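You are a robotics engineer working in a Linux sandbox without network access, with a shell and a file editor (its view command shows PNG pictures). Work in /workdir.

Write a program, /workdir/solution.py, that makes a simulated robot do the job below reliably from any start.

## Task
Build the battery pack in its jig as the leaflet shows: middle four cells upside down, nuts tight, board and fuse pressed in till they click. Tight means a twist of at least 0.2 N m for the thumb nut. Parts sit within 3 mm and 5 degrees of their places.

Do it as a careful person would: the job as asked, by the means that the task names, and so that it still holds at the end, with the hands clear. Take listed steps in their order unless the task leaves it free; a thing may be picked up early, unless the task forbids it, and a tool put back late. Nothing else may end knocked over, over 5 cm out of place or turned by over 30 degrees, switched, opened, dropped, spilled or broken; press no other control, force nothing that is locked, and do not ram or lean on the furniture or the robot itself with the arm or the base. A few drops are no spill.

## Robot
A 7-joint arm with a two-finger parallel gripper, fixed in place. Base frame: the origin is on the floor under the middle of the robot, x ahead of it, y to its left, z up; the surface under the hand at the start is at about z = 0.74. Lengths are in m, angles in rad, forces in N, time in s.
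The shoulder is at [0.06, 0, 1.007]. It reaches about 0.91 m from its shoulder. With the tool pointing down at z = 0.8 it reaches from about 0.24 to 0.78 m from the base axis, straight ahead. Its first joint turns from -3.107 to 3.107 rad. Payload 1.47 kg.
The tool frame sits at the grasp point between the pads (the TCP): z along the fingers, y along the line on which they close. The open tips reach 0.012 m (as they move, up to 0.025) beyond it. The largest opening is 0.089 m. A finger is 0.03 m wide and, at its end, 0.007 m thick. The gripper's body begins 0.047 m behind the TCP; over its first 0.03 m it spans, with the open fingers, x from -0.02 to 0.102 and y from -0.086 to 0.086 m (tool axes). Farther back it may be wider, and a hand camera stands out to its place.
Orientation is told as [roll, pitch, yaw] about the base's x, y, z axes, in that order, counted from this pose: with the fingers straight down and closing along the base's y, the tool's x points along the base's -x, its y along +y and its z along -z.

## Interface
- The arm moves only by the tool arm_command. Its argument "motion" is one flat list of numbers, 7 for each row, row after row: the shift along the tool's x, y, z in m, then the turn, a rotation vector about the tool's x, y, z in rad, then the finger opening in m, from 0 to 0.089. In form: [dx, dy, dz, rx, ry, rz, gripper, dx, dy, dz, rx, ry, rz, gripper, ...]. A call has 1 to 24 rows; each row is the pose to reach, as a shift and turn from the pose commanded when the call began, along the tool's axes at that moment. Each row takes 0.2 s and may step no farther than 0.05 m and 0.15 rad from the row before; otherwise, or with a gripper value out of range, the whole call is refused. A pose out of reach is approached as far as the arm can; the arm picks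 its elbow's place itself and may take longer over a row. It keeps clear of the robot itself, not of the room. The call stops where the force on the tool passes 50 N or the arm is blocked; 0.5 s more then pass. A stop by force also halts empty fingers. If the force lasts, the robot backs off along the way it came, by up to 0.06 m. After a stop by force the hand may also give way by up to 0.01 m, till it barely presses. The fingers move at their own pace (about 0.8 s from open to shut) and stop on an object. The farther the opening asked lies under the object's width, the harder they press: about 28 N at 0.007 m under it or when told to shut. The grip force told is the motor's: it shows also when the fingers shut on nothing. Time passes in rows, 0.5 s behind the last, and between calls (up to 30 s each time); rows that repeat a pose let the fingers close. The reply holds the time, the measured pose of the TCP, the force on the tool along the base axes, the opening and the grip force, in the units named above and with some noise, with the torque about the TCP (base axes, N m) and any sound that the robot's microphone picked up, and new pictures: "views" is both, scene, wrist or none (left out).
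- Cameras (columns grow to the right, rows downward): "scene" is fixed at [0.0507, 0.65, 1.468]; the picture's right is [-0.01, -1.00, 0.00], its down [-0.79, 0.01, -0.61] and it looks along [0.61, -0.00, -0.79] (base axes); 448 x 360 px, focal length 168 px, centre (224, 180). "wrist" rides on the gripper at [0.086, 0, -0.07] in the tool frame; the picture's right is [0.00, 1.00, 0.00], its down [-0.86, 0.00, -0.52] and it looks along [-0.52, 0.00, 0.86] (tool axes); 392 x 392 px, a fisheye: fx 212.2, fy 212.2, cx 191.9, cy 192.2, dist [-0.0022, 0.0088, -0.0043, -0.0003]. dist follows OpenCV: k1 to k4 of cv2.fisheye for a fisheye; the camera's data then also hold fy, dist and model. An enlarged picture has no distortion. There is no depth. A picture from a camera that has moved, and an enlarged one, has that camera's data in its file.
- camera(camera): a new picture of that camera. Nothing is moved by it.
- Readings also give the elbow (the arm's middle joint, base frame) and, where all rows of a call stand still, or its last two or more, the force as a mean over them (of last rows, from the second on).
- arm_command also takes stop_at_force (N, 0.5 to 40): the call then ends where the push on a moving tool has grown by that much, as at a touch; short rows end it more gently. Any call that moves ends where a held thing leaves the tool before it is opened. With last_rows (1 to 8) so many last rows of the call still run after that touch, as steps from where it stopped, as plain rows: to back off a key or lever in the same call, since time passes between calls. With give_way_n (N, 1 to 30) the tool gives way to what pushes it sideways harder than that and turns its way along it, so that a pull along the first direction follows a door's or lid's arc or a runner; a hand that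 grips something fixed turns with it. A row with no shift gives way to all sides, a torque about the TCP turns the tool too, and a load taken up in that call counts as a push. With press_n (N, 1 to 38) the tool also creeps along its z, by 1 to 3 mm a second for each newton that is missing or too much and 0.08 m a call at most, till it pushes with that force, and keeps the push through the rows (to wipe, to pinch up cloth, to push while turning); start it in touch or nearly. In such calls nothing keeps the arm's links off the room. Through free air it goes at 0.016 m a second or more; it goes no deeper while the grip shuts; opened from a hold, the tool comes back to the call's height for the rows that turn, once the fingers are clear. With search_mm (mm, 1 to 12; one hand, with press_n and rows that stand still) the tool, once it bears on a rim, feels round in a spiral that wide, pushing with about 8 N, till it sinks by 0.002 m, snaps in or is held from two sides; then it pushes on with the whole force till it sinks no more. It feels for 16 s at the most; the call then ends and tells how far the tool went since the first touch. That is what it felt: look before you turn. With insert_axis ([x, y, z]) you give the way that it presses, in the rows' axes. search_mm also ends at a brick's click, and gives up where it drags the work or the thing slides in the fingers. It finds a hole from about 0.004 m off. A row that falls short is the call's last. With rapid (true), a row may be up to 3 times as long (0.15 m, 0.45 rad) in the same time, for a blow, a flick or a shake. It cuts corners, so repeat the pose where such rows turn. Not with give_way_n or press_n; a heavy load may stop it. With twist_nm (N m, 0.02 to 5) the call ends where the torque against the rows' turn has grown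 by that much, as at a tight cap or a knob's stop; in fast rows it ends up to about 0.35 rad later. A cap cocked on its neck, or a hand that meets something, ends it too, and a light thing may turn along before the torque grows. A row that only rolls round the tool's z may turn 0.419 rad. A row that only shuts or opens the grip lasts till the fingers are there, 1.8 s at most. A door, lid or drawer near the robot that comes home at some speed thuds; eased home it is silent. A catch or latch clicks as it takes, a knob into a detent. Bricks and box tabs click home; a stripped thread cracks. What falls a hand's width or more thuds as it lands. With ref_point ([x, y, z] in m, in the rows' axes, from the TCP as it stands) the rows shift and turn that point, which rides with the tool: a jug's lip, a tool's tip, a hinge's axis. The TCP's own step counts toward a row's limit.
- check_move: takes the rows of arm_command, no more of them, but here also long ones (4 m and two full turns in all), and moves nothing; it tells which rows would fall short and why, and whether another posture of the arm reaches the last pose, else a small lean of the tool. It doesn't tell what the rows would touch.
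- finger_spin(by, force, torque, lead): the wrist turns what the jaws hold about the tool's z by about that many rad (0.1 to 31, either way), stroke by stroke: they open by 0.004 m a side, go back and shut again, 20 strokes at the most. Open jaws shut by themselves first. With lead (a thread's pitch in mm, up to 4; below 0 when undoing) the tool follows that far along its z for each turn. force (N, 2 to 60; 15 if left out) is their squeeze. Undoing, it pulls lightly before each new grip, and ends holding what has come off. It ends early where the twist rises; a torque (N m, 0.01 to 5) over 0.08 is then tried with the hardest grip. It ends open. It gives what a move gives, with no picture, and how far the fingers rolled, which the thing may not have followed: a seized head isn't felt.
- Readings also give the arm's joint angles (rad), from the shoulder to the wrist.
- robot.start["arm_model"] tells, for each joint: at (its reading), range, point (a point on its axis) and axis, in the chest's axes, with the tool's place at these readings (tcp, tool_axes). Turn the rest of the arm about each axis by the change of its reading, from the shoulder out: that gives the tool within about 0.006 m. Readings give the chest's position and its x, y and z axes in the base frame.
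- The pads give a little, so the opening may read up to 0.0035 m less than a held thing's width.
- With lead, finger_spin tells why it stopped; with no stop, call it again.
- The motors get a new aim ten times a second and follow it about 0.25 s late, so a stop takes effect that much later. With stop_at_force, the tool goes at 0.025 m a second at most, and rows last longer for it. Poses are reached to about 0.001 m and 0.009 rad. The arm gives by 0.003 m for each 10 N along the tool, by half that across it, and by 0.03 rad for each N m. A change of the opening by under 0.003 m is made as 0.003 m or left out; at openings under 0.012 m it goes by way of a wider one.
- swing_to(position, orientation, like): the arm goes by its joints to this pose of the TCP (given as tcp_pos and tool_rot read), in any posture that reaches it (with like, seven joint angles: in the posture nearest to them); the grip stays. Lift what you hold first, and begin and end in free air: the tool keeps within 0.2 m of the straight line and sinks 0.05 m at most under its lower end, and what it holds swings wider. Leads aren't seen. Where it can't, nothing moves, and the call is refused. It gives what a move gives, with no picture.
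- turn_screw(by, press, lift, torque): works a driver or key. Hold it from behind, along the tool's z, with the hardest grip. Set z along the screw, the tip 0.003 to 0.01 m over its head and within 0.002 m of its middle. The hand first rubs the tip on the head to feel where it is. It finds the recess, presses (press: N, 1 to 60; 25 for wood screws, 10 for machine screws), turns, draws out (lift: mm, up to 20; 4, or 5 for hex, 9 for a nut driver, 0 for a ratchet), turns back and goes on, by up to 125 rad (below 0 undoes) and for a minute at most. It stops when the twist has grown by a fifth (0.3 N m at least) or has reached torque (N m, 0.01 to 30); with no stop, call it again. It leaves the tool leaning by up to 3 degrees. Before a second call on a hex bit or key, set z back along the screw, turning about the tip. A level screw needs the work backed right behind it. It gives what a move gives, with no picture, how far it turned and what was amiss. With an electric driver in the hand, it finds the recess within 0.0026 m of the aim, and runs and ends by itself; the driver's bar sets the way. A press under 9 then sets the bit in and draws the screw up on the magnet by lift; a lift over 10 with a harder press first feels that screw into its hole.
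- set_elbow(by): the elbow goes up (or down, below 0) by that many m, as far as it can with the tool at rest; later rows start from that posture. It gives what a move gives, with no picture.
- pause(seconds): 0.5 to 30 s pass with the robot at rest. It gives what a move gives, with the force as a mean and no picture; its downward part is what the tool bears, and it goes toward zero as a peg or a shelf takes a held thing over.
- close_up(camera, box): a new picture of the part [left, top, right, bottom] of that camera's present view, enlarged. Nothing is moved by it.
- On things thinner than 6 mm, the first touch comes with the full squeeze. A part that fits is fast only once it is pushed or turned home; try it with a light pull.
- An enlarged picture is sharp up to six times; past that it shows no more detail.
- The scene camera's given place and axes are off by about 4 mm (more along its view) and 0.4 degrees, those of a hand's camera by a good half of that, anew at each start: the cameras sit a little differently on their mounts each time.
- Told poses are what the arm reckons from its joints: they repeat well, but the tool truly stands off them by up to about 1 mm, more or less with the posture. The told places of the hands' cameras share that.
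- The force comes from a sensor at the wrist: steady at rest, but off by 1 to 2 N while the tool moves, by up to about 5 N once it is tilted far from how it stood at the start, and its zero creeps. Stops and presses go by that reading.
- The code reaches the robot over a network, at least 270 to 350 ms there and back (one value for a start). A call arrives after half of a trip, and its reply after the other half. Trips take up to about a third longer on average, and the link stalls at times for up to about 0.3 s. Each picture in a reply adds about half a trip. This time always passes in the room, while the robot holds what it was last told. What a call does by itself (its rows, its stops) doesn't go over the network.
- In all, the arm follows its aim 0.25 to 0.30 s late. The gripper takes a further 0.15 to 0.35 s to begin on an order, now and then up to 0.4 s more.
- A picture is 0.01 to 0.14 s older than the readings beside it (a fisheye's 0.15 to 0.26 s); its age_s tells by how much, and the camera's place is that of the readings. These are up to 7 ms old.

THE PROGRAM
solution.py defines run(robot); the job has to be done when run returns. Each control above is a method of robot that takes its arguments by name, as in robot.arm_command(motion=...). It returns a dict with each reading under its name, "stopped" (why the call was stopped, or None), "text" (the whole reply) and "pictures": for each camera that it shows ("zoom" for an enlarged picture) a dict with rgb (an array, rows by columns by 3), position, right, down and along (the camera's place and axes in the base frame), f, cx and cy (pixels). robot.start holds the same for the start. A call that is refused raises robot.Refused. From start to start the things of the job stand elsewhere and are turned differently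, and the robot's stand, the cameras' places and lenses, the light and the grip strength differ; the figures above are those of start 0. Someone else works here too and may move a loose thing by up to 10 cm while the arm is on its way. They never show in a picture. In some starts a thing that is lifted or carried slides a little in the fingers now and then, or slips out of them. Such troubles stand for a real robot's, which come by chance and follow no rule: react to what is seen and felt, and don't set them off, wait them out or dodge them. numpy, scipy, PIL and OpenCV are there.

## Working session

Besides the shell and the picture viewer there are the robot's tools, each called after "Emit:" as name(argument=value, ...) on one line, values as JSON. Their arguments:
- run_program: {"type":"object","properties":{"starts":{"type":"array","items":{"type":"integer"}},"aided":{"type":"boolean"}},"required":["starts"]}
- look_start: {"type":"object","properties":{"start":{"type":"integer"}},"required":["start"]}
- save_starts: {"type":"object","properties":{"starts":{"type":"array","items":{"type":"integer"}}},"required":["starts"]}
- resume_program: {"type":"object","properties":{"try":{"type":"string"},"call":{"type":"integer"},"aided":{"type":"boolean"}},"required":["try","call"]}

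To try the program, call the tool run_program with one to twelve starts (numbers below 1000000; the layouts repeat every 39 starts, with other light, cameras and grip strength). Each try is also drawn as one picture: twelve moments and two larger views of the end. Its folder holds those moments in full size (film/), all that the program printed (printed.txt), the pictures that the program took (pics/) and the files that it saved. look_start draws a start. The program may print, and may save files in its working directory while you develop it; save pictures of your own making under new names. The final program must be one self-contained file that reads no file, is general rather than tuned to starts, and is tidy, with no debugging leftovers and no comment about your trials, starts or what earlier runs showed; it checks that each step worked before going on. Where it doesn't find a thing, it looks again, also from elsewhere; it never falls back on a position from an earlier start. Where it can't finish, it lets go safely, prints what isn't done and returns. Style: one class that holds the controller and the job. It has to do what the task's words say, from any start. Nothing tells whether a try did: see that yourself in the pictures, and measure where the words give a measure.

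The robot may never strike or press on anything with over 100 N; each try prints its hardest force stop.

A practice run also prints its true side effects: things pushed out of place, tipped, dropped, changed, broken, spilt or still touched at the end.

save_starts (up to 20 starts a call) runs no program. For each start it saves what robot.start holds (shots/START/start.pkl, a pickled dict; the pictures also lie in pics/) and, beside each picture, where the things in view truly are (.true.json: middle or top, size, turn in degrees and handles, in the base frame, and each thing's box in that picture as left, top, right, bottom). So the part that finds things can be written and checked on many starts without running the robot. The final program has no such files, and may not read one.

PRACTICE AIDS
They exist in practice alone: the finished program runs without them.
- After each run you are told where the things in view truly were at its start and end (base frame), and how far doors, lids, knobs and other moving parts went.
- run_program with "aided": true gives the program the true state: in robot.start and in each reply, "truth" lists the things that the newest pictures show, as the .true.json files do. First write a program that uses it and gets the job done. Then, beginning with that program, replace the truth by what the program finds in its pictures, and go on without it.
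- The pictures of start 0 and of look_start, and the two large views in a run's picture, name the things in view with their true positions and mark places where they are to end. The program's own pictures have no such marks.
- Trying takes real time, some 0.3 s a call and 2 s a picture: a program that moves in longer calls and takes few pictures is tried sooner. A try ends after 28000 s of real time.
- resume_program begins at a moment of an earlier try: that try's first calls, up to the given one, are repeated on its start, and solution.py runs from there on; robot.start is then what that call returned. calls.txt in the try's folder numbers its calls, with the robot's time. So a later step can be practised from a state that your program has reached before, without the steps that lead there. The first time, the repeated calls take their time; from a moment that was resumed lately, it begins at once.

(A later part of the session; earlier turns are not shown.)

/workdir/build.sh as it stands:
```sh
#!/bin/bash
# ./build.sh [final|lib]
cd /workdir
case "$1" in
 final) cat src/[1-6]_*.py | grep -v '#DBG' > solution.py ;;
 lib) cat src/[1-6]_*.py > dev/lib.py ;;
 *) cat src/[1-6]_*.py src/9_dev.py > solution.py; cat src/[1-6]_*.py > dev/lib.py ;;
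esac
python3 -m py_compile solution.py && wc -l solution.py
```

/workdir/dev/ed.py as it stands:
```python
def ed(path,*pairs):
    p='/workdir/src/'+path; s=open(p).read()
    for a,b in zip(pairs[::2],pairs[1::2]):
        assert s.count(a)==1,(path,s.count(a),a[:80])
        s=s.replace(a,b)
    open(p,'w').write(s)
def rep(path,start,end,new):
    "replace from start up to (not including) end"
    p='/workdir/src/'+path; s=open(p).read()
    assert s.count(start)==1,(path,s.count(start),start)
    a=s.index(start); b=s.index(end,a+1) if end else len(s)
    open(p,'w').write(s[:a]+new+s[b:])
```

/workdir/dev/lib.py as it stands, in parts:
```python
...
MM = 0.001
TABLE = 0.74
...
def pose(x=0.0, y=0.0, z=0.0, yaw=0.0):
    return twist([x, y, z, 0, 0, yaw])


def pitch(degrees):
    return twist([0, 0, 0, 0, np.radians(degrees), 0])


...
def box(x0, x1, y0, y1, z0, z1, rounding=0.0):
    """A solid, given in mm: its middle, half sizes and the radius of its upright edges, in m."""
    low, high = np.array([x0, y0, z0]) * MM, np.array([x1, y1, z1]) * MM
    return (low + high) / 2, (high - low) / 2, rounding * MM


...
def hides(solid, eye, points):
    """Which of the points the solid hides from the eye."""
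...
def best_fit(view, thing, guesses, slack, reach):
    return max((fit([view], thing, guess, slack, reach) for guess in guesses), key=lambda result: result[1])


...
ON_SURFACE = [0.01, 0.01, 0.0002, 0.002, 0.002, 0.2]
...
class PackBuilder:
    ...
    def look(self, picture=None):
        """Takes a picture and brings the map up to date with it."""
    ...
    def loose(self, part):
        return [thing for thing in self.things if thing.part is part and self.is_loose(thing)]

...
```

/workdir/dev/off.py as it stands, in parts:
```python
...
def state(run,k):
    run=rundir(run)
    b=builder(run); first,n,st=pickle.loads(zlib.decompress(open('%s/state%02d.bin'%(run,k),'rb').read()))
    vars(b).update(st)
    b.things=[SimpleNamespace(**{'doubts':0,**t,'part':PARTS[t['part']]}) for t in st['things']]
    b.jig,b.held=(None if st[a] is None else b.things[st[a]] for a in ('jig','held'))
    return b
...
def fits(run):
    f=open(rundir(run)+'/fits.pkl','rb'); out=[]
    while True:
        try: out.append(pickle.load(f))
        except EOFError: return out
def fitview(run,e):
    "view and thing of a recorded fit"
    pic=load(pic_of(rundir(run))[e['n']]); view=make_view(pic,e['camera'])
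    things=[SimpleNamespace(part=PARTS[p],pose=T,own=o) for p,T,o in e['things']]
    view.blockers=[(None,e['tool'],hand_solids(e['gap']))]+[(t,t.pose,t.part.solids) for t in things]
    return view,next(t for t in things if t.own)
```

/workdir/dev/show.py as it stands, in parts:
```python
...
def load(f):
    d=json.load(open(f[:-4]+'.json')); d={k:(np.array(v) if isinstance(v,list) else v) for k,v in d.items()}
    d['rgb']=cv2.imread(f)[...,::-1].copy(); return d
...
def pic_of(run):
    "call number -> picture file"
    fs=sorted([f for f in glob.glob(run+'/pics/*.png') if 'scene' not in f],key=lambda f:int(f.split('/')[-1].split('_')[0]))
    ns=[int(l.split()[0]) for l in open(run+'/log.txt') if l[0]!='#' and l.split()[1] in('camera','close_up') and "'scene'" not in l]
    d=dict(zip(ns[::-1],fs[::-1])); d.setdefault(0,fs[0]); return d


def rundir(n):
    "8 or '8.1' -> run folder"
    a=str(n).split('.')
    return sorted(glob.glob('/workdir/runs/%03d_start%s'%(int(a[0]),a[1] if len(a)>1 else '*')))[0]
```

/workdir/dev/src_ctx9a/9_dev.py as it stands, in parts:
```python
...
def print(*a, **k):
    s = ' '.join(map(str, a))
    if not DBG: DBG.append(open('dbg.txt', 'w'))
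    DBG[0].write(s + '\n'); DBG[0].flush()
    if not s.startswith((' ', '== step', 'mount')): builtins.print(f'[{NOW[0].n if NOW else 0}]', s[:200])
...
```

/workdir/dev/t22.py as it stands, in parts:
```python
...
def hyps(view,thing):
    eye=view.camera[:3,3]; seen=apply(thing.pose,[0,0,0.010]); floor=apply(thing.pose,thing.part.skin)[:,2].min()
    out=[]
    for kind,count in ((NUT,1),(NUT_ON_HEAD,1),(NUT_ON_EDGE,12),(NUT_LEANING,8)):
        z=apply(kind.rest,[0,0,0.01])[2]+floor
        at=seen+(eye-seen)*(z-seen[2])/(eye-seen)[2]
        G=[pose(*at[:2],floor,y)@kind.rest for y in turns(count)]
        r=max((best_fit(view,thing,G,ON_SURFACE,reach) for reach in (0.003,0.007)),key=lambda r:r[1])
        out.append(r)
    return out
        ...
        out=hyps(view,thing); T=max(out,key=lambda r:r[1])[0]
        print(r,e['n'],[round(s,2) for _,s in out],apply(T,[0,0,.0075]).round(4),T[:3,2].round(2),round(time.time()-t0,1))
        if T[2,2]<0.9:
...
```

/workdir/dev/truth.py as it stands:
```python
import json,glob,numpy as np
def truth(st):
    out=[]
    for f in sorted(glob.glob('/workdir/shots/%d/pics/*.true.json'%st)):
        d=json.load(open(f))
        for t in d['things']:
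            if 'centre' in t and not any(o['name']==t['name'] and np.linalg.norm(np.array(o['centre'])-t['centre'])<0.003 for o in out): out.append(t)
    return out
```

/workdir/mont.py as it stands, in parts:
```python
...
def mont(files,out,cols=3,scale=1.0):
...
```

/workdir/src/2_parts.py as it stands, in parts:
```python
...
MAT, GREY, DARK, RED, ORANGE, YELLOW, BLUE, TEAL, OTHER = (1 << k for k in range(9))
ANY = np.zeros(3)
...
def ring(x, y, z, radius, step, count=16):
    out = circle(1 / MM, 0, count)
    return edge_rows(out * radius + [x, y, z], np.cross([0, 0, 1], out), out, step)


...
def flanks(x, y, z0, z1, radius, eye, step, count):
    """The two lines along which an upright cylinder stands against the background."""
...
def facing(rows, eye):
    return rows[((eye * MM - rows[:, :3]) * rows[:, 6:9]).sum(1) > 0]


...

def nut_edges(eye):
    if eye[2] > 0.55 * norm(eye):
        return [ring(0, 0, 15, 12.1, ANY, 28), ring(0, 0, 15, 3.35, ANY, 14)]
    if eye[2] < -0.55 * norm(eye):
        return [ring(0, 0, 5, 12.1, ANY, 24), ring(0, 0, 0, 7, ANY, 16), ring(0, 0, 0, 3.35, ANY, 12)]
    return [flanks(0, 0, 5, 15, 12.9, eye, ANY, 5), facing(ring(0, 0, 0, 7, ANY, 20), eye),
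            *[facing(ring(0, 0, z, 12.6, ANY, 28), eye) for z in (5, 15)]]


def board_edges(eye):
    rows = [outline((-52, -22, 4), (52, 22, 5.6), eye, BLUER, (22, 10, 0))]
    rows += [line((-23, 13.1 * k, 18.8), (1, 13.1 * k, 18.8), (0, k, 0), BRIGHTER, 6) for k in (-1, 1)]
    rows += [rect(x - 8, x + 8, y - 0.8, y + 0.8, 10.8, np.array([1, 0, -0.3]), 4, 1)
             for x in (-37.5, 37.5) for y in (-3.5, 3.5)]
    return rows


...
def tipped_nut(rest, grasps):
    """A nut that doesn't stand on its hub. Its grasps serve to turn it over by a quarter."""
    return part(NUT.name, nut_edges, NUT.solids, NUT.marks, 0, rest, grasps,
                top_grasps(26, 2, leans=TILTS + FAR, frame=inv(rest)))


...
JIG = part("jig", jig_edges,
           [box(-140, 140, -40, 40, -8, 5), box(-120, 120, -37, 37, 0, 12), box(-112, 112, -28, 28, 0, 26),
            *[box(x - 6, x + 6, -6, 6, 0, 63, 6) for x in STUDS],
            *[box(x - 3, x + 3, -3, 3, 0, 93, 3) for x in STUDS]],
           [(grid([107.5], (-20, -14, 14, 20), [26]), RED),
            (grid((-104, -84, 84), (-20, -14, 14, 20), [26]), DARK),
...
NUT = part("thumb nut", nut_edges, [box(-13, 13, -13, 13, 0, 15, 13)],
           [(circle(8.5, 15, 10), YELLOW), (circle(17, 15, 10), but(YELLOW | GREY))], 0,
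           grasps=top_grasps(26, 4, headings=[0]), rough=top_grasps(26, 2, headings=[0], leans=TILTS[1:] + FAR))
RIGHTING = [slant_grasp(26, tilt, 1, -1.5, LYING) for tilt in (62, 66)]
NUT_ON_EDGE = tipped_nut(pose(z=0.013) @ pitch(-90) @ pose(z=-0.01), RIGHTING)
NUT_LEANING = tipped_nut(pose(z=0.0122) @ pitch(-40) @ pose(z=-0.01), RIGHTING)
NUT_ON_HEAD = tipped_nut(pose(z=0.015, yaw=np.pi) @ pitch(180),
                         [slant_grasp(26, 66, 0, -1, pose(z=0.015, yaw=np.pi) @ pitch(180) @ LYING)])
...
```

View /workdir/pics/a.png

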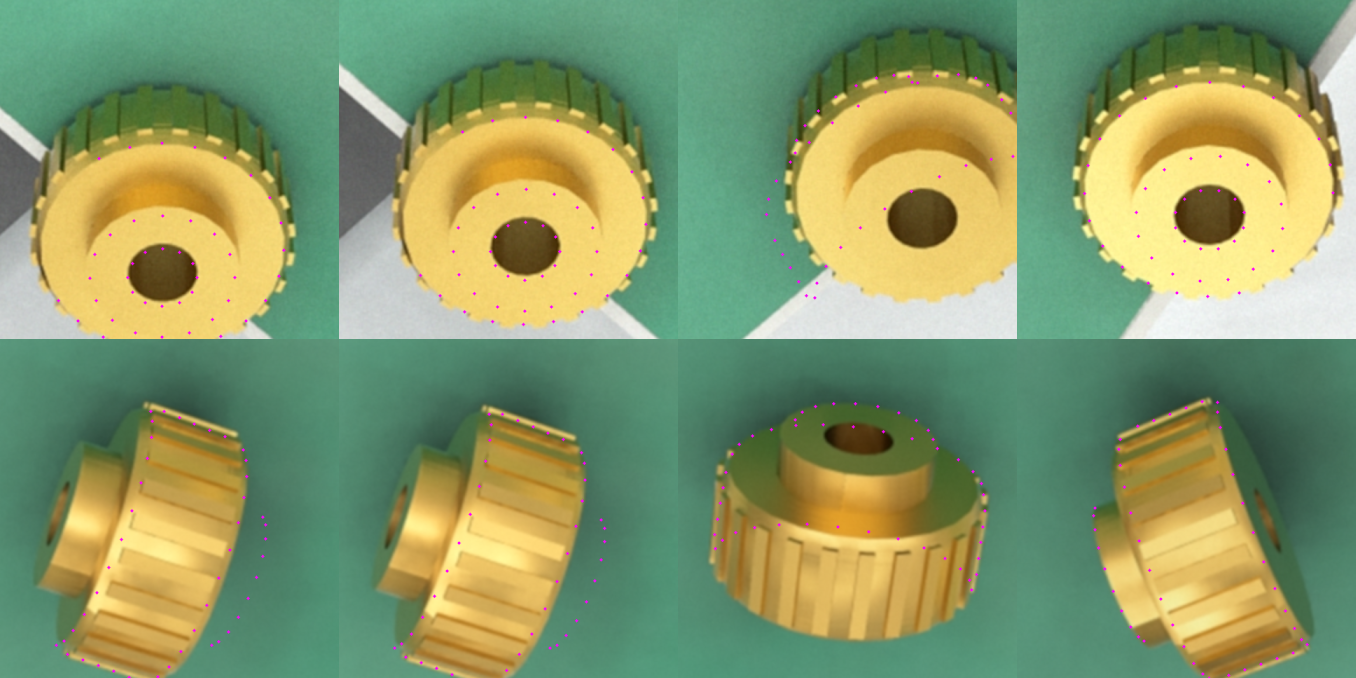

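```bash
cd /workdir/dev; cat > t23.py <<'E'
from off import *
E={(r,e['n']):e for r in ('28.42','28.47') for e in fits(r) if e['part']=='thumb nut' and e['tag']=='measure'}
V={k:fitview(k[0],e) for k,e in E.items()}
res=[]
for h,r,R in product((5,5.5,6,6.5,7),(7,7.25,7.5,7.75,8),(12.1,)):
    edges=lambda eye:[ring(0,0,h,R,ANY,24),ring(0,0,0,r,ANY,16),ring(0,0,0,3.35,ANY,12)]
    s=[]
    for n in (494,500,518,561):
        view,thing=V['28.42',n]; t=SimpleNamespace(part=SimpleNamespace(edges=edges)); view.blockers=view.blockers[:1]
        s.append(best_fit(view,t,[pose(0.242+x,0.279+y,TABLE)@NUT_ON_HEAD.rest for x in(-.002,.002) for y in (-.002,.002)],ON_SURFACE,0.002)[1])
    res.append((np.mean(s),h,r,R,np.round(s,2)))
for x in sorted(res,key=lambda x:-x[0])[:8]: print(x)
ims=[]
for k in (('28.47',506),('28.47',547),('28.47',482),('28.42',500)):
    view,_=V[k]; ims.append(cv2.resize((view.image*255).astype(np.uint8)[60:-60,60:-60],None,fx=2.5,fy=2.5,interpolation=cv2.INTER_CUBIC))
    print(k,view.f,norm(view.camera[:3,3]-E[k]['T'][:3,3]))
mont(ims,'../pics/a.png',2,1.0)
E
python3 t23.py
```

```text
(np.float64(0.6538461538461539), 5, 8, 12.1, array([0.65, 0.65, 0.63, 0.67]))
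(np.float64(0.6538461538461537), 5, 7.75, 12.1, array([0.63, 0.65, 0.65, 0.67]))
(np.float64(0.6057692307692308), 5.5, 8, 12.1, array([0.63, 0.6 , 0.62, 0.58]))
(np.float64(0.5769230769230769), 5, 7.5, 12.1, array([0.58, 0.58, 0.58, 0.58]))
(np.float64(0.5769230769230769), 6, 8, 12.1, array([0.58, 0.58, 0.58, 0.58]))
(np.float64(0.5528846153846154), 5.5, 7.75, 12.1, array([0.56, 0.54, 0.56, 0.56]))
(np.float64(0.5528846153846154), 6.5, 7.75, 12.1, array([0.56, 0.58, 0.56, 0.52]))
(np.float64(0.548076923076923), 6, 7.75, 12.1, array([0.58, 0.56, 0.54, 0.52]))
('28.47', 506) [1235. 1235.] 0.1802666983268507
('28.47', 547) [1230.3 1230.3] 0.1787019685716179
('28.47', 482) [1216.3 1216.3] 0.18000062951771437
('28.42', 500) [1239.8 1239.8] 0.17970914830551693
```

View /workdir/pics/a.png

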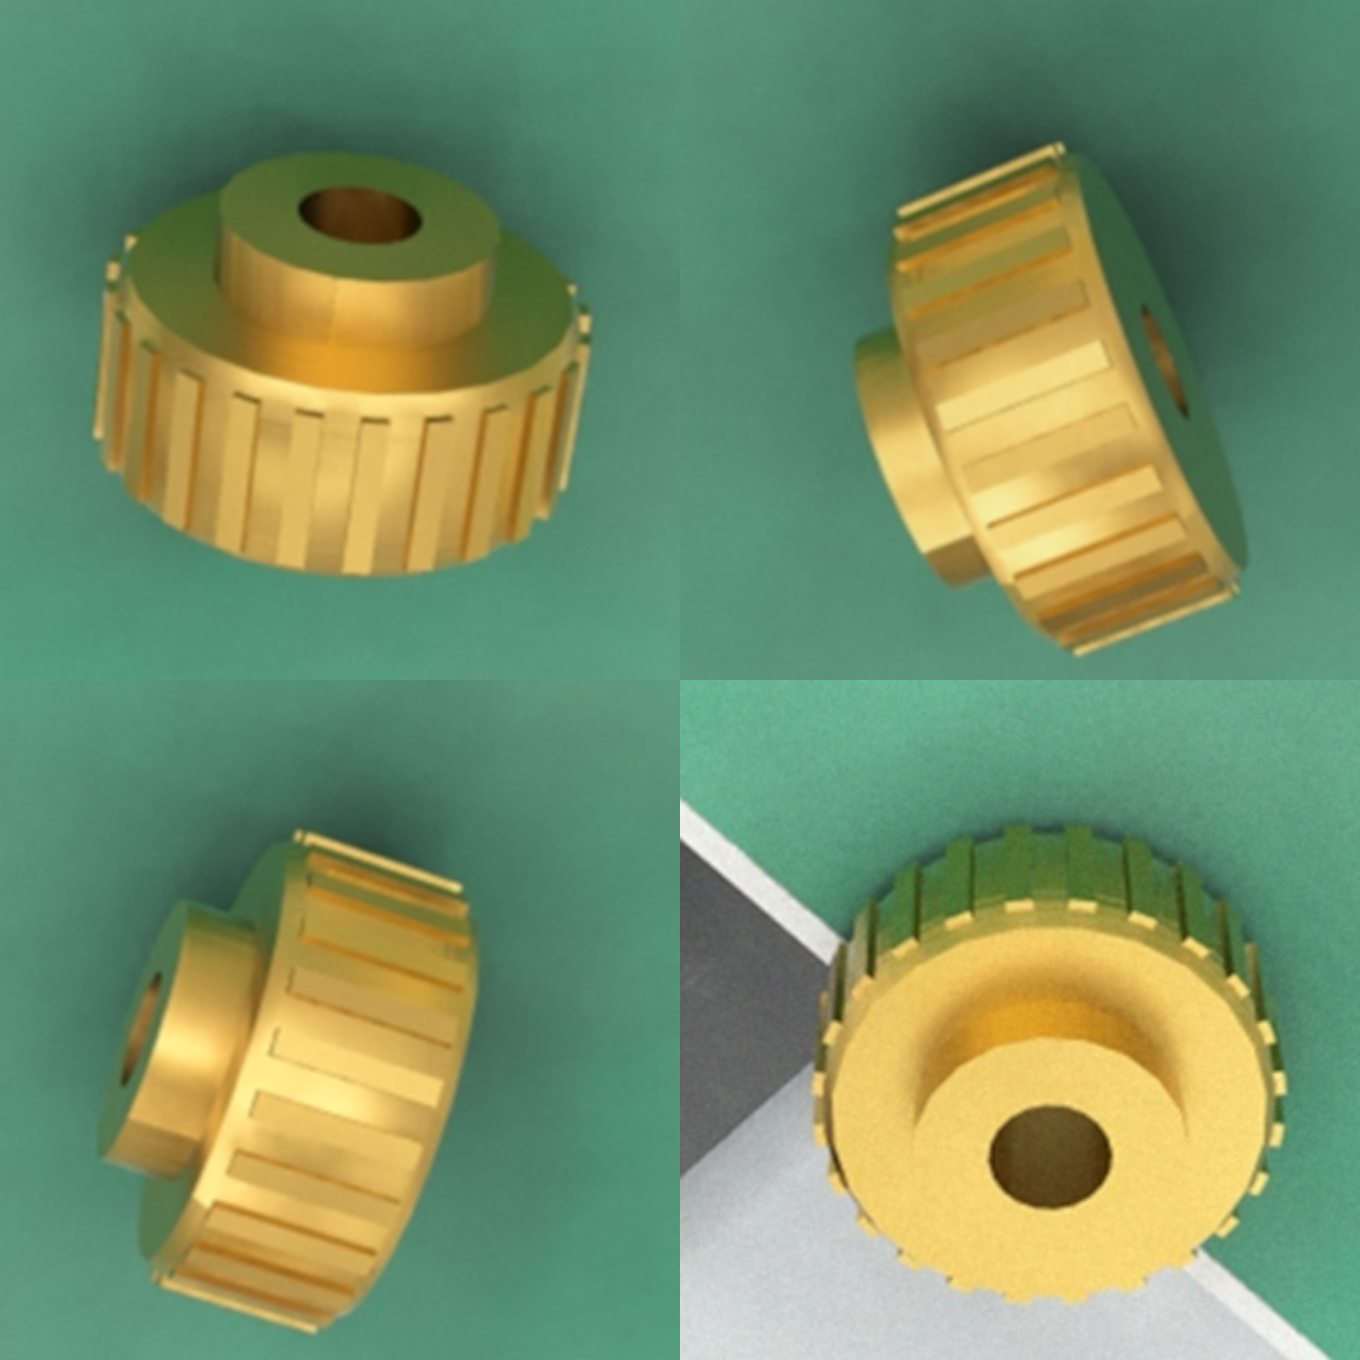

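```bash
cd /workdir/dev; sed -i 's/product((5,5.5,6,6.5,7),(7,7.25,7.5,7.75,8)/product((3.5,4,4.5,5),(7.25,7.5,7.75,8)/' t23.py; python3 t23.py | head -5; cat > e.py <<'E'
from ed import *
rep('2_parts.py','def nut_edges(eye):','def board_edges','''def nut_edges(eye):
    slope = eye[2] / norm(eye)
    rows = [ring(0, 0, 15 * (slope > 0), 3.35, ANY, 14)] if abs(slope) > 0.15 else []
    if slope > 0.6:
        return rows + [ring(0, 0, 15, 12.1, ANY, 28)]
    hub = facing(ring(0, 0, 0, 7.5, ANY, 20), eye)
    if slope < -0.6:
        return rows + [hub, ring(0, 0, 4, 12.1, ANY, 28)]
    hub = hub[~hides(box(-12, 12, -12, 12, 4, 15), eye * MM, hub[:, :3])]
    return rows + [hub, flanks(0, 0, 4, 15, 12.9, eye, ANY, 5),
                   *[facing(ring(0, 0, z, 12.3, ANY, 28), eye) for z in (4.2, 14.8)]]


''')
ed('2_parts.py','''NUT_LEANING = tipped_nut(pose(z=0.0122) @ pitch(-40) @ pose(z=-0.01), RIGHTING)
''','')
E
python3 e.py; cd ..; ./build.sh lib; cd dev; sed -i 's/,(NUT_LEANING,8)//; s/round(s,2) for/float(round(s,2)) for/' t22.py; python3 t22.py
```

```text
(np.float64(0.8125), 4, 7.5, 12.1, array([0.77, 0.83, 0.83, 0.83]))
(np.float64(0.8028846153846154), 4.5, 7.75, 12.1, array([0.75, 0.83, 0.83, 0.81]))
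(np.float64(0.7692307692307692), 4.5, 7.5, 12.1, array([0.71, 0.81, 0.75, 0.81]))
(np.float64(0.7548076923076923), 4, 7.25, 12.1, array([0.73, 0.71, 0.83, 0.75]))
(np.float64(0.7355769230769231), 4.5, 8, 12.1, array([0.69, 0.79, 0.73, 0.73]))
2005 solution.py
28.42 446 [0.95, 0.35, 0.4] [0.268 0.31  0.748] [-0.  0.  1.] 0.4
28.42 457 [0.98, 0.35, 0.41] [0.179 0.423 0.748] [-0.  0.  1.] 0.4
28.42 494 [0.45, 0.96, 0.48] [0.242 0.278 0.748] [-0.  0. -1.] 0.4
28.42 500 [0.43, 0.91, 0.44] [0.242 0.279 0.748] [-0.  0. -1.] 0.4
28.42 518 [0.14, 0.14, 0.31] [0.248 0.281 0.753] [-0.91  0.41  0.  ] 0.4
28.42 561 [0.43, 0.93, 0.4] [0.242 0.279 0.748] [ 0. -0. -1.] 0.4
28.47 435 [0.9, 0.31, 0.4] [0.186 0.422 0.748] [-0.  0.  1.] 0.4
28.47 446 [0.9, 0.33, 0.38] [0.214 0.381 0.748] [-0.  0.  1.] 0.4
28.47 469 [0.93, 0.33, 0.38] [0.186 0.422 0.748] [ 0. -0.  1.] 0.4
28.47 482 [0.33, 0.33, 0.67] [0.409 0.197 0.753] [ 0.13 -0.99  0.  ] 0.4
28.47 488 [0.29, 0.35, 0.65] [0.409 0.197 0.753] [ 0.13 -0.99  0.  ] 0.4
28.47 506 [0.31, 0.29, 0.74] [0.409 0.197 0.753] [ 0.15 -0.99  0.  ] 0.4
28.47 547 [0.33, 0.38, 0.77] [0.409 0.197 0.753] [ 0.13 -0.99 -0.  ] 0.4
28.52 434 [0.9, 0.37, 0.42] [0.18  0.535 0.748] [-0.  0.  1.] 0.4
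28.52 456 [0.93, 0.35, 0.42] [0.289 0.481 0.748] [0. 0. 1.] 0.4
28.52 472 [0.95, 0.33, 0.4] [0.34  0.32  0.748] [0. 0. 1.] 0.4
28.52 482 [0.93, 0.35, 0.45] [0.339 0.32  0.748] [0. 0. 1.] 0.4
27.4 408 [0.95, 0.37, 0.35] [0.253 0.461 0.748] [-0.  0.  1.] 0.4
27.4 431 [0.86, 0.55, 0.38] [0.28  0.52  0.748] [-0. -0.  1.] 0.4
27.13 427 [0.86, 0.4, 0.42] [0.18  0.534 0.748] [-0.  0.  1.] 0.4
27.13 452 [0.93, 0.41, 0.38] [0.289 0.481 0.748] [ 0. -0.  1.] 0.4
27.13 468 [0.93, 0.47, 0.43] [0.34  0.32  0.748] [0. 0. 1.] 0.4
```

View /workdir/pics/a.png

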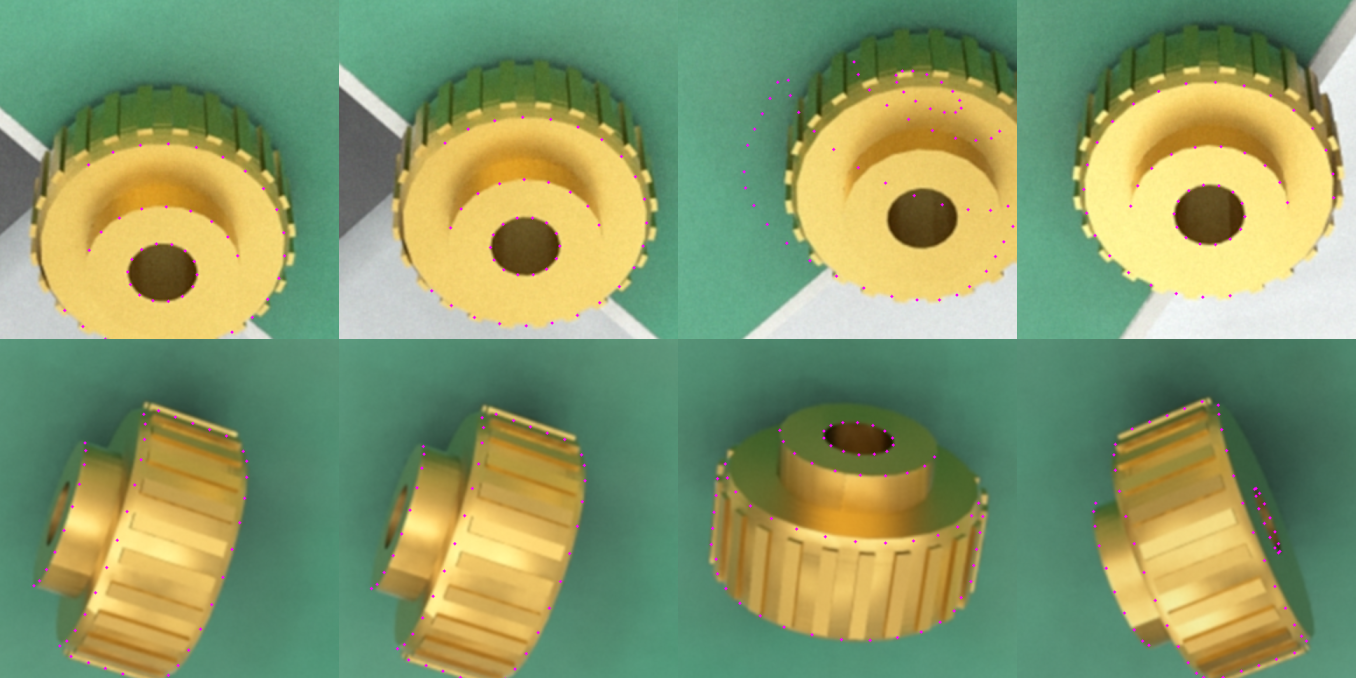

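```bash
cd /workdir/dev; cat > t24.py <<'E'
from off import *
import copy,ast
from truth import truth
def truths(d):
    f=open(d+'/truth.pkl','rb'); out={}
    while True:
        try: n,t=pickle.load(f); out[n]=t
        except EOFError: return out
NUT.marks[0]=(NUT.marks[0][0],YELLOW|OTHER)
NUT.sure=0.45
res=[]
for r,ks in [('28.47',(18,)),('28.42',(18,))]+[(r,(1,13,15,17,20,21)) for r in sys.argv[1:]]:
    run=rundir(r); P=pic_of(run); TT=truths(run)
    cams={}; gap=0.089
    for l in open(run+'/log.txt'):
        m=re.search(r"'finger_gap': ([\d.]+)",l)
        if m: gap=float(m[1])
        if l[0]!='#' and l.split()[1]=='camera': cams[int(l.split()[0])]=gap
    calls={int(l.split()[2]):int(l.split('call')[1].split()[0]) for l in open(run+'/dbg.txt') if l.startswith('== step')}
    for k in ks:
        if k not in calls: continue
        b=state(r,k); b.trace_=lambda *a:None; keep=[t for t in b.things if t.part is not NUT or t.in_pack]
        nuts=[t.pose[:2,3] for t in b.things if t.part is NUT]
        ns=[n for n in cams if calls[k]<n<=calls.get(k+1,9999) and cams[n]>0.045]
        if k==1: ns=[n for n in cams if 12<n<calls[1]]+ns
        for n in ns:
            b.things=[copy.copy(t) for t in keep]; b.jig=[t for t in b.things if t.part is JIG][0]; b.gap=cams[n]
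            v=b.look(load(P[n]))
            true=nuts+[np.array(t['centre'][:2]) for t in TT.get(n,[]) if t['name']=='thumb nut' and 'centre' in t]
            if r=='28.47': true.append(np.array([0.409,0.197]))
            if r=='28.42': true.append(np.array([0.242,0.279]))
            for t in b.loose(NUT):
                d=min([norm(t.pose[:2,3]-p) for p in true]+[1])
                if d>0.015: print('FALSE',r,n,round(t.score,2),t.pose[:3,3],[x['name'] for x in TT.get(n,[]) if 'centre' in x and norm(t.pose[:2,3]-x['centre'][:2])<0.06])
                elif k==18: print('tipped',r,n,round(t.score,2),round(d,4),(v.camera[:3,3]-t.pose[:3,3]))
                elif t.score<0.9: print('weak',r,n,round(t.score,2))
E
time python3 t24.py 27.13 27.18 28.52 28.46 28.39 27.5 28.49 28.54 2>&1 | tail -120
```

```text
FALSE 27.5 16 0.7 [0.499 0.153 0.763] []
FALSE 27.5 16 0.6 [0.525 0.185 0.763] []
FALSE 27.5 16 0.6 [0.642 0.029 0.763] []
FALSE 27.5 16 0.6 [0.669 0.062 0.763] []
FALSE 27.5 16 0.48 [0.677 0.052 0.763] []
FALSE 27.5 18 0.63 [0.495 0.162 0.763] []
FALSE 27.5 18 0.6 [0.522 0.193 0.763] []
FALSE 27.5 18 0.6 [0.638 0.036 0.763] []
FALSE 27.5 18 0.6 [0.666 0.07  0.763] []
FALSE 27.5 18 0.54 [0.272 0.26  0.74 ] ['long copper strip']
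weak 27.5 18 0.53
FALSE 27.5 18 0.5 [0.392 0.275 0.74 ] ['short copper strip']
FALSE 27.5 18 0.48 [0.649 0.028 0.763] []
weak 27.5 20 0.87
FALSE 27.5 20 0.6 [0.664 0.074 0.763] []
FALSE 27.5 20 0.5 [0.265 0.267 0.74 ] ['long copper strip']
FALSE 27.5 20 0.5 [0.288 0.344 0.74 ] ['long copper strip']
FALSE 27.5 20 0.5 [0.369 0.251 0.74 ] ['short copper strip']
FALSE 27.5 20 0.5 [0.386 0.28  0.74 ] ['short copper strip']
FALSE 27.5 22 0.6 [0.261 0.269 0.74 ] ['long copper strip']
weak 27.5 26 0.75
weak 27.5 26 0.56
FALSE 27.5 328 0.63 [0.664 0.055 0.763] []
FALSE 27.5 328 0.6 [0.495 0.147 0.763] []
FALSE 27.5 328 0.6 [0.521 0.178 0.763] []
FALSE 27.5 328 0.6 [0.633 0.028 0.763] []
FALSE 27.5 328 0.6 [0.659 0.06  0.763] []
FALSE 27.5 328 0.5 [0.393 0.261 0.74 ] ['short copper strip']
FALSE 27.5 361 0.63 [0.664 0.049 0.763] []
FALSE 27.5 361 0.6 [0.659 0.055 0.763] []
FALSE 27.5 361 0.53 [0.524 0.171 0.763] []
weak 27.5 450 0.48
FALSE 28.49 20 0.6 [0.376 0.397 0.74 ] ['long copper strip']
FALSE 28.49 20 0.6 [0.403 0.309 0.74 ] ['long copper strip']
FALSE 28.49 20 0.6 [0.609 0.239 0.763] []
FALSE 28.49 20 0.6 [0.638 0.267 0.763] []
FALSE 28.49 20 0.6 [0.772 0.13  0.763] []
FALSE 28.49 20 0.56 [0.78  0.123 0.763] []
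FALSE 28.49 20 0.54 [0.428 0.328 0.74 ] []
weak 28.49 20 0.53
FALSE 28.49 20 0.5 [ 0.798 -0.057  0.74 ] []
FALSE 28.49 20 0.47 [0.358 0.397 0.74 ] ['long copper strip']
weak 28.49 22 0.88
weak 28.49 22 0.7
weak 28.49 22 0.67
FALSE 28.49 22 0.63 [0.607 0.248 0.763] []
FALSE 28.49 22 0.6 [0.375 0.401 0.74 ] ['long copper strip']
FALSE 28.49 22 0.6 [0.523 0.563 0.74 ] ['short copper strip']
FALSE 28.49 22 0.6 [0.637 0.275 0.763] []
FALSE 28.49 22 0.6 [0.738 0.109 0.763] []
FALSE 28.49 22 0.6 [0.771 0.138 0.763] []
FALSE 28.49 22 0.55 [0.239 0.419 0.74 ] []
FALSE 28.49 22 0.54 [ 0.798 -0.053  0.74 ] []
FALSE 28.49 22 0.5 [0.425 0.338 0.74 ] ['long copper strip']
FALSE 28.49 22 0.5 [0.612 0.255 0.763] []
FALSE 28.49 22 0.48 [0.775 0.131 0.763] []
FALSE 28.49 24 0.63 [0.768 0.144 0.763] []
weak 28.49 24 0.62
FALSE 28.49 24 0.6 [0.734 0.115 0.763] []
FALSE 28.49 24 0.5 [0.372 0.407 0.74 ] ['long copper strip']
FALSE 28.49 24 0.5 [0.42  0.344 0.74 ] ['long copper strip']
FALSE 28.49 24 0.5 [0.517 0.567 0.74 ] ['short copper strip']
FALSE 28.49 24 0.5 [0.636 0.281 0.763] []
FALSE 28.49 26 0.5 [0.365 0.411 0.74 ] ['long copper strip']
FALSE 28.49 26 0.5 [0.512 0.57  0.74 ] ['short copper strip']
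weak 28.49 26 0.49
weak 28.49 31 0.78
FALSE 28.49 31 0.6 [0.416 0.359 0.74 ] ['long copper strip']
weak 28.49 31 0.48
FALSE 28.49 354 0.6 [0.611 0.249 0.763] []
FALSE 28.49 354 0.6 [0.636 0.271 0.763] []
FALSE 28.49 354 0.6 [0.736 0.113 0.763] []
FALSE 28.49 354 0.5 [0.431 0.333 0.74 ] ['long copper strip']
FALSE 28.49 354 0.5 [0.763 0.14  0.763] []
FALSE 28.49 354 0.48 [0.772 0.133 0.763] []
FALSE 28.49 359 0.6 [0.637 0.258 0.763] []
FALSE 28.49 426 0.5 [0.437 0.251 0.74 ] ['short copper strip']
FALSE 28.49 426 0.5 [0.437 0.28  0.74 ] ['short copper strip']
weak 28.49 429 0.53
weak 28.49 474 0.49
weak 28.49 474 0.48
FALSE 28.54 16 0.6 [0.577 0.157 0.763] []
FALSE 28.54 16 0.6 [0.606 0.185 0.763] []
FALSE 28.54 16 0.6 [0.714 0.021 0.763] []
FALSE 28.54 16 0.6 [0.743 0.053 0.763] []
FALSE 28.54 16 0.5 [0.537 0.193 0.74 ] ['short copper strip']
FALSE 28.54 16 0.48 [0.752 0.045 0.763] []
FALSE 28.54 18 0.6 [0.576 0.164 0.763] []
FALSE 28.54 18 0.6 [0.605 0.193 0.763] []
FALSE 28.54 18 0.6 [0.713 0.031 0.763] []
FALSE 28.54 18 0.6 [0.742 0.06  0.763] []
FALSE 28.54 18 0.5 [0.422 0.272 0.74 ] ['long copper strip']
FALSE 28.54 18 0.5 [0.535 0.201 0.74 ] ['short copper strip']
FALSE 28.54 20 0.6 [0.529 0.207 0.74 ] ['short copper strip']
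FALSE 28.54 20 0.6 [0.631 0.239 0.74 ] []
FALSE 28.54 20 0.6 [0.706 0.038 0.763] []
FALSE 28.54 20 0.6 [0.738 0.067 0.763] []
FALSE 28.54 20 0.48 [0.525 0.256 0.74 ] ['short copper strip']
FALSE 28.54 20 0.48 [0.745 0.062 0.763] []
weak 28.54 20 0.47
FALSE 28.54 22 0.6 [0.524 0.211 0.74 ] ['short copper strip']
FALSE 28.54 22 0.54 [0.629 0.241 0.74 ] []
FALSE 28.54 22 0.53 [0.422 0.315 0.74 ] ['long copper strip']
FALSE 28.54 22 0.5 [0.546 0.233 0.74 ] ['short copper strip']
weak 28.54 22 0.49
weak 28.54 22 0.48
weak 28.54 27 0.72
weak 28.54 27 0.56
FALSE 28.54 27 0.47 [0.418 0.323 0.74 ] ['long copper strip']
FALSE 28.54 382 0.6 [0.603 0.175 0.763] []
FALSE 28.54 382 0.6 [0.735 0.05  0.763] []
FALSE 28.54 382 0.54 [0.743 0.042 0.763] []
FALSE 28.54 387 0.5 [0.734 0.047 0.763] []
weak 28.54 429 0.8
FALSE 28.54 429 0.6 [0.575 0.17  0.763] []
FALSE 28.54 429 0.6 [0.602 0.198 0.763] []
FALSE 28.54 429 0.6 [0.709 0.04  0.763] []
FALSE 28.54 429 0.6 [0.737 0.07  0.763] []
weak 28.54 429 0.49
weak 28.54 471 0.7
real	2m41.840s
user	3m48.887s
sys	0m30.824s
```

```bash
cd /workdir/dev; sed -i 's/^NUT.marks\[0\]=.*/NUT.marks[0]=(np.vstack([circle(8.5,15,10),circle(4,15,8)]),YELLOW)/; s/^NUT.sure=.*/NUT.sure=0.62/' t24.py; python3 t24.py 27.13 27.18 28.52 28.46 28.39 27.5 28.49 28.54 > ../pics/t24.txt 2>&1; grep -c FALSE ../pics/t24.txt; grep FALSE ../pics/t24.txt | sort -k4 -r | head -12; grep tipped ../pics/t24.txt | head -50; grep -c weak ../pics/t24.txt
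```

```text
5
FALSE 27.18 22 0.75 [0.488 0.208 0.763] []
FALSE 27.13 20 0.67 [0.51  0.478 0.74 ] ['short copper strip']
FALSE 28.46 28 0.66 [0.567 0.549 0.74 ] []
FALSE 28.46 30 0.62 [0.596 0.181 0.763] []
FALSE 27.13 20 0.62 [0.478 0.446 0.74 ] ['short copper strip']
tipped 28.47 468 1.0 0.001 [-0.045  0.072  0.159]
tipped 28.47 478 1.0 0.0043 [0.104 0.192 0.235]
tipped 28.47 481 1.0 0.0017 [0.072 0.043 0.16 ]
tipped 28.47 485 0.94 0.0023 [0.072 0.043 0.217]
tipped 28.47 487 1.0 0.0022 [0.072 0.043 0.159]
tipped 28.47 491 0.94 0.0031 [0.072 0.044 0.218]
tipped 28.47 496 1.0 0.0029 [0.153 0.086 0.375]
tipped 28.47 498 1.0 0.0026 [0.027 0.24  0.375]
tipped 28.47 505 1.0 0.0042 [-0.025  0.082  0.159]
tipped 28.47 509 1.0 0.0037 [-0.026  0.081  0.218]
tipped 28.47 514 1.0 0.0025 [0.154 0.085 0.375]
tipped 28.47 516 0.88 0.0034 [0.027 0.241 0.375]
tipped 28.47 527 1.0 0.0035 [0.187 0.106 0.335]
tipped 28.47 529 1.0 0.0036 [0.056 0.271 0.335]
tipped 28.47 537 1.0 0.0048 [-0.162  0.187  0.31 ]
tipped 28.47 539 1.0 0.0028 [-0.003  0.051  0.31 ]
tipped 28.47 541 0.89 0.0005 [ 0.072 -0.143  0.311]
tipped 28.47 543 1.0 0.0027 [ 0.049 -0.349  0.311]
tipped 28.47 546 0.89 0.0007 [ 0.082 -0.016  0.159]
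tipped 28.47 550 0.89 0.0009 [ 0.081 -0.015  0.217]
tipped 28.47 555 1.0 0.0027 [0.153 0.084 0.375]
tipped 28.47 557 1.0 0.0022 [0.029 0.239 0.375]
tipped 28.47 568 1.0 0.0028 [0.187 0.106 0.335]
tipped 28.47 570 0.93 0.0051 [0.052 0.275 0.335]
tipped 28.47 578 1.0 0.0049 [-0.16   0.185  0.311]
tipped 28.47 580 1.0 0.0033 [-0.004  0.05   0.311]
tipped 28.47 582 1.0 0.0003 [ 0.073 -0.142  0.31 ]
tipped 28.47 584 1.0 0.0024 [ 0.05  -0.347  0.31 ]
tipped 28.47 586 1.0 0.0015 [ 0.049 -0.348  0.31 ]
tipped 28.47 591 1.0 0.0027 [0.153 0.084 0.375]
tipped 28.47 593 0.94 0.0033 [0.026 0.24  0.375]
tipped 28.47 604 1.0 0.003 [0.187 0.104 0.335]
tipped 28.47 606 1.0 0.0023 [0.054 0.271 0.335]
tipped 28.47 614 1.0 0.0043 [-0.16   0.186  0.31 ]
tipped 28.47 616 1.0 0.0027 [-0.003  0.051  0.31 ]
tipped 28.47 618 0.94 0.0004 [ 0.073 -0.143  0.31 ]
tipped 28.47 620 1.0 0.0024 [ 0.049 -0.35   0.31 ]
tipped 28.47 622 0.94 0.0021 [ 0.05  -0.349  0.31 ]
tipped 28.42 488 0.8 0.0061 [0.075 0.231 0.373]
tipped 28.42 490 0.67 0.0089 [-0.116  0.285  0.374]
tipped 28.42 493 0.7 0.0037 [-0.     0.089  0.158]
tipped 28.42 497 0.85 0.0029 [0.    0.089 0.216]
tipped 28.42 499 0.7 0.0036 [-0.002  0.085  0.157]
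tipped 28.42 503 0.8 0.0027 [-0.003  0.087  0.216]
tipped 28.42 506 0.7 0.0089 [-0.113  0.286  0.373]
tipped 28.42 508 0.8 0.0061 [0.074 0.233 0.373]
tipped 28.42 517 0.7 0.0056 [0.082 0.007 0.157]
tipped 28.42 521 0.8 0.0027 [0.084 0.008 0.215]
tipped 28.42 524 0.67 0.0095 [-0.114  0.286  0.373]
tipped 28.42 526 0.9 0.0072 [0.074 0.232 0.373]
9
```

```bash
cd /workdir/dev; sed -i 's/^NUT.sure=.*/NUT.sure=0.62; NUT.marks[1]=(circle(17,15,12),but(YELLOW))/' t24.py; python3 t24.py 27.13 27.18 28.52 28.46 28.39 27.5 28.49 28.54 > ../pics/t24.txt 2>&1; grep -c FALSE ../pics/t24.txt; grep FALSE ../pics/t24.txt | sort -k4 -r | head -8; grep tipped ../pics/t24.txt | sort -k4 | head -5; grep weak ../pics/t24.txt | head
```

```text
48
FALSE 28.46 30 1.0 [0.474 0.567 0.74 ] []
FALSE 28.46 28 1.0 [0.472 0.57  0.74 ] []
FALSE 28.46 28 0.94 [0.662 0.479 0.74 ] []
FALSE 28.46 32 0.94 [0.479 0.566 0.74 ] []
FALSE 28.46 28 0.89 [0.568 0.55  0.74 ] []
FALSE 28.46 378 0.89 [0.474 0.566 0.74 ] []
FALSE 28.46 32 0.87 [0.406 0.643 0.74 ] []
FALSE 28.46 30 0.83 [0.674 0.466 0.74 ] []
tipped 28.47 546 0.89 0.0004 [ 0.082 -0.015  0.159]
tipped 28.47 541 0.89 0.0006 [ 0.072 -0.143  0.311]
tipped 28.47 550 0.89 0.0007 [ 0.081 -0.015  0.217]
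tipped 28.47 516 0.89 0.0033 [0.027 0.241 0.375]
tipped 28.47 570 0.89 0.0047 [0.053 0.275 0.335]
weak 27.13 20 0.87
weak 27.13 380 0.89
weak 28.46 37 0.78
weak 28.39 22 0.79
weak 27.5 20 0.86
weak 28.49 22 0.89
weak 28.49 426 0.89
```

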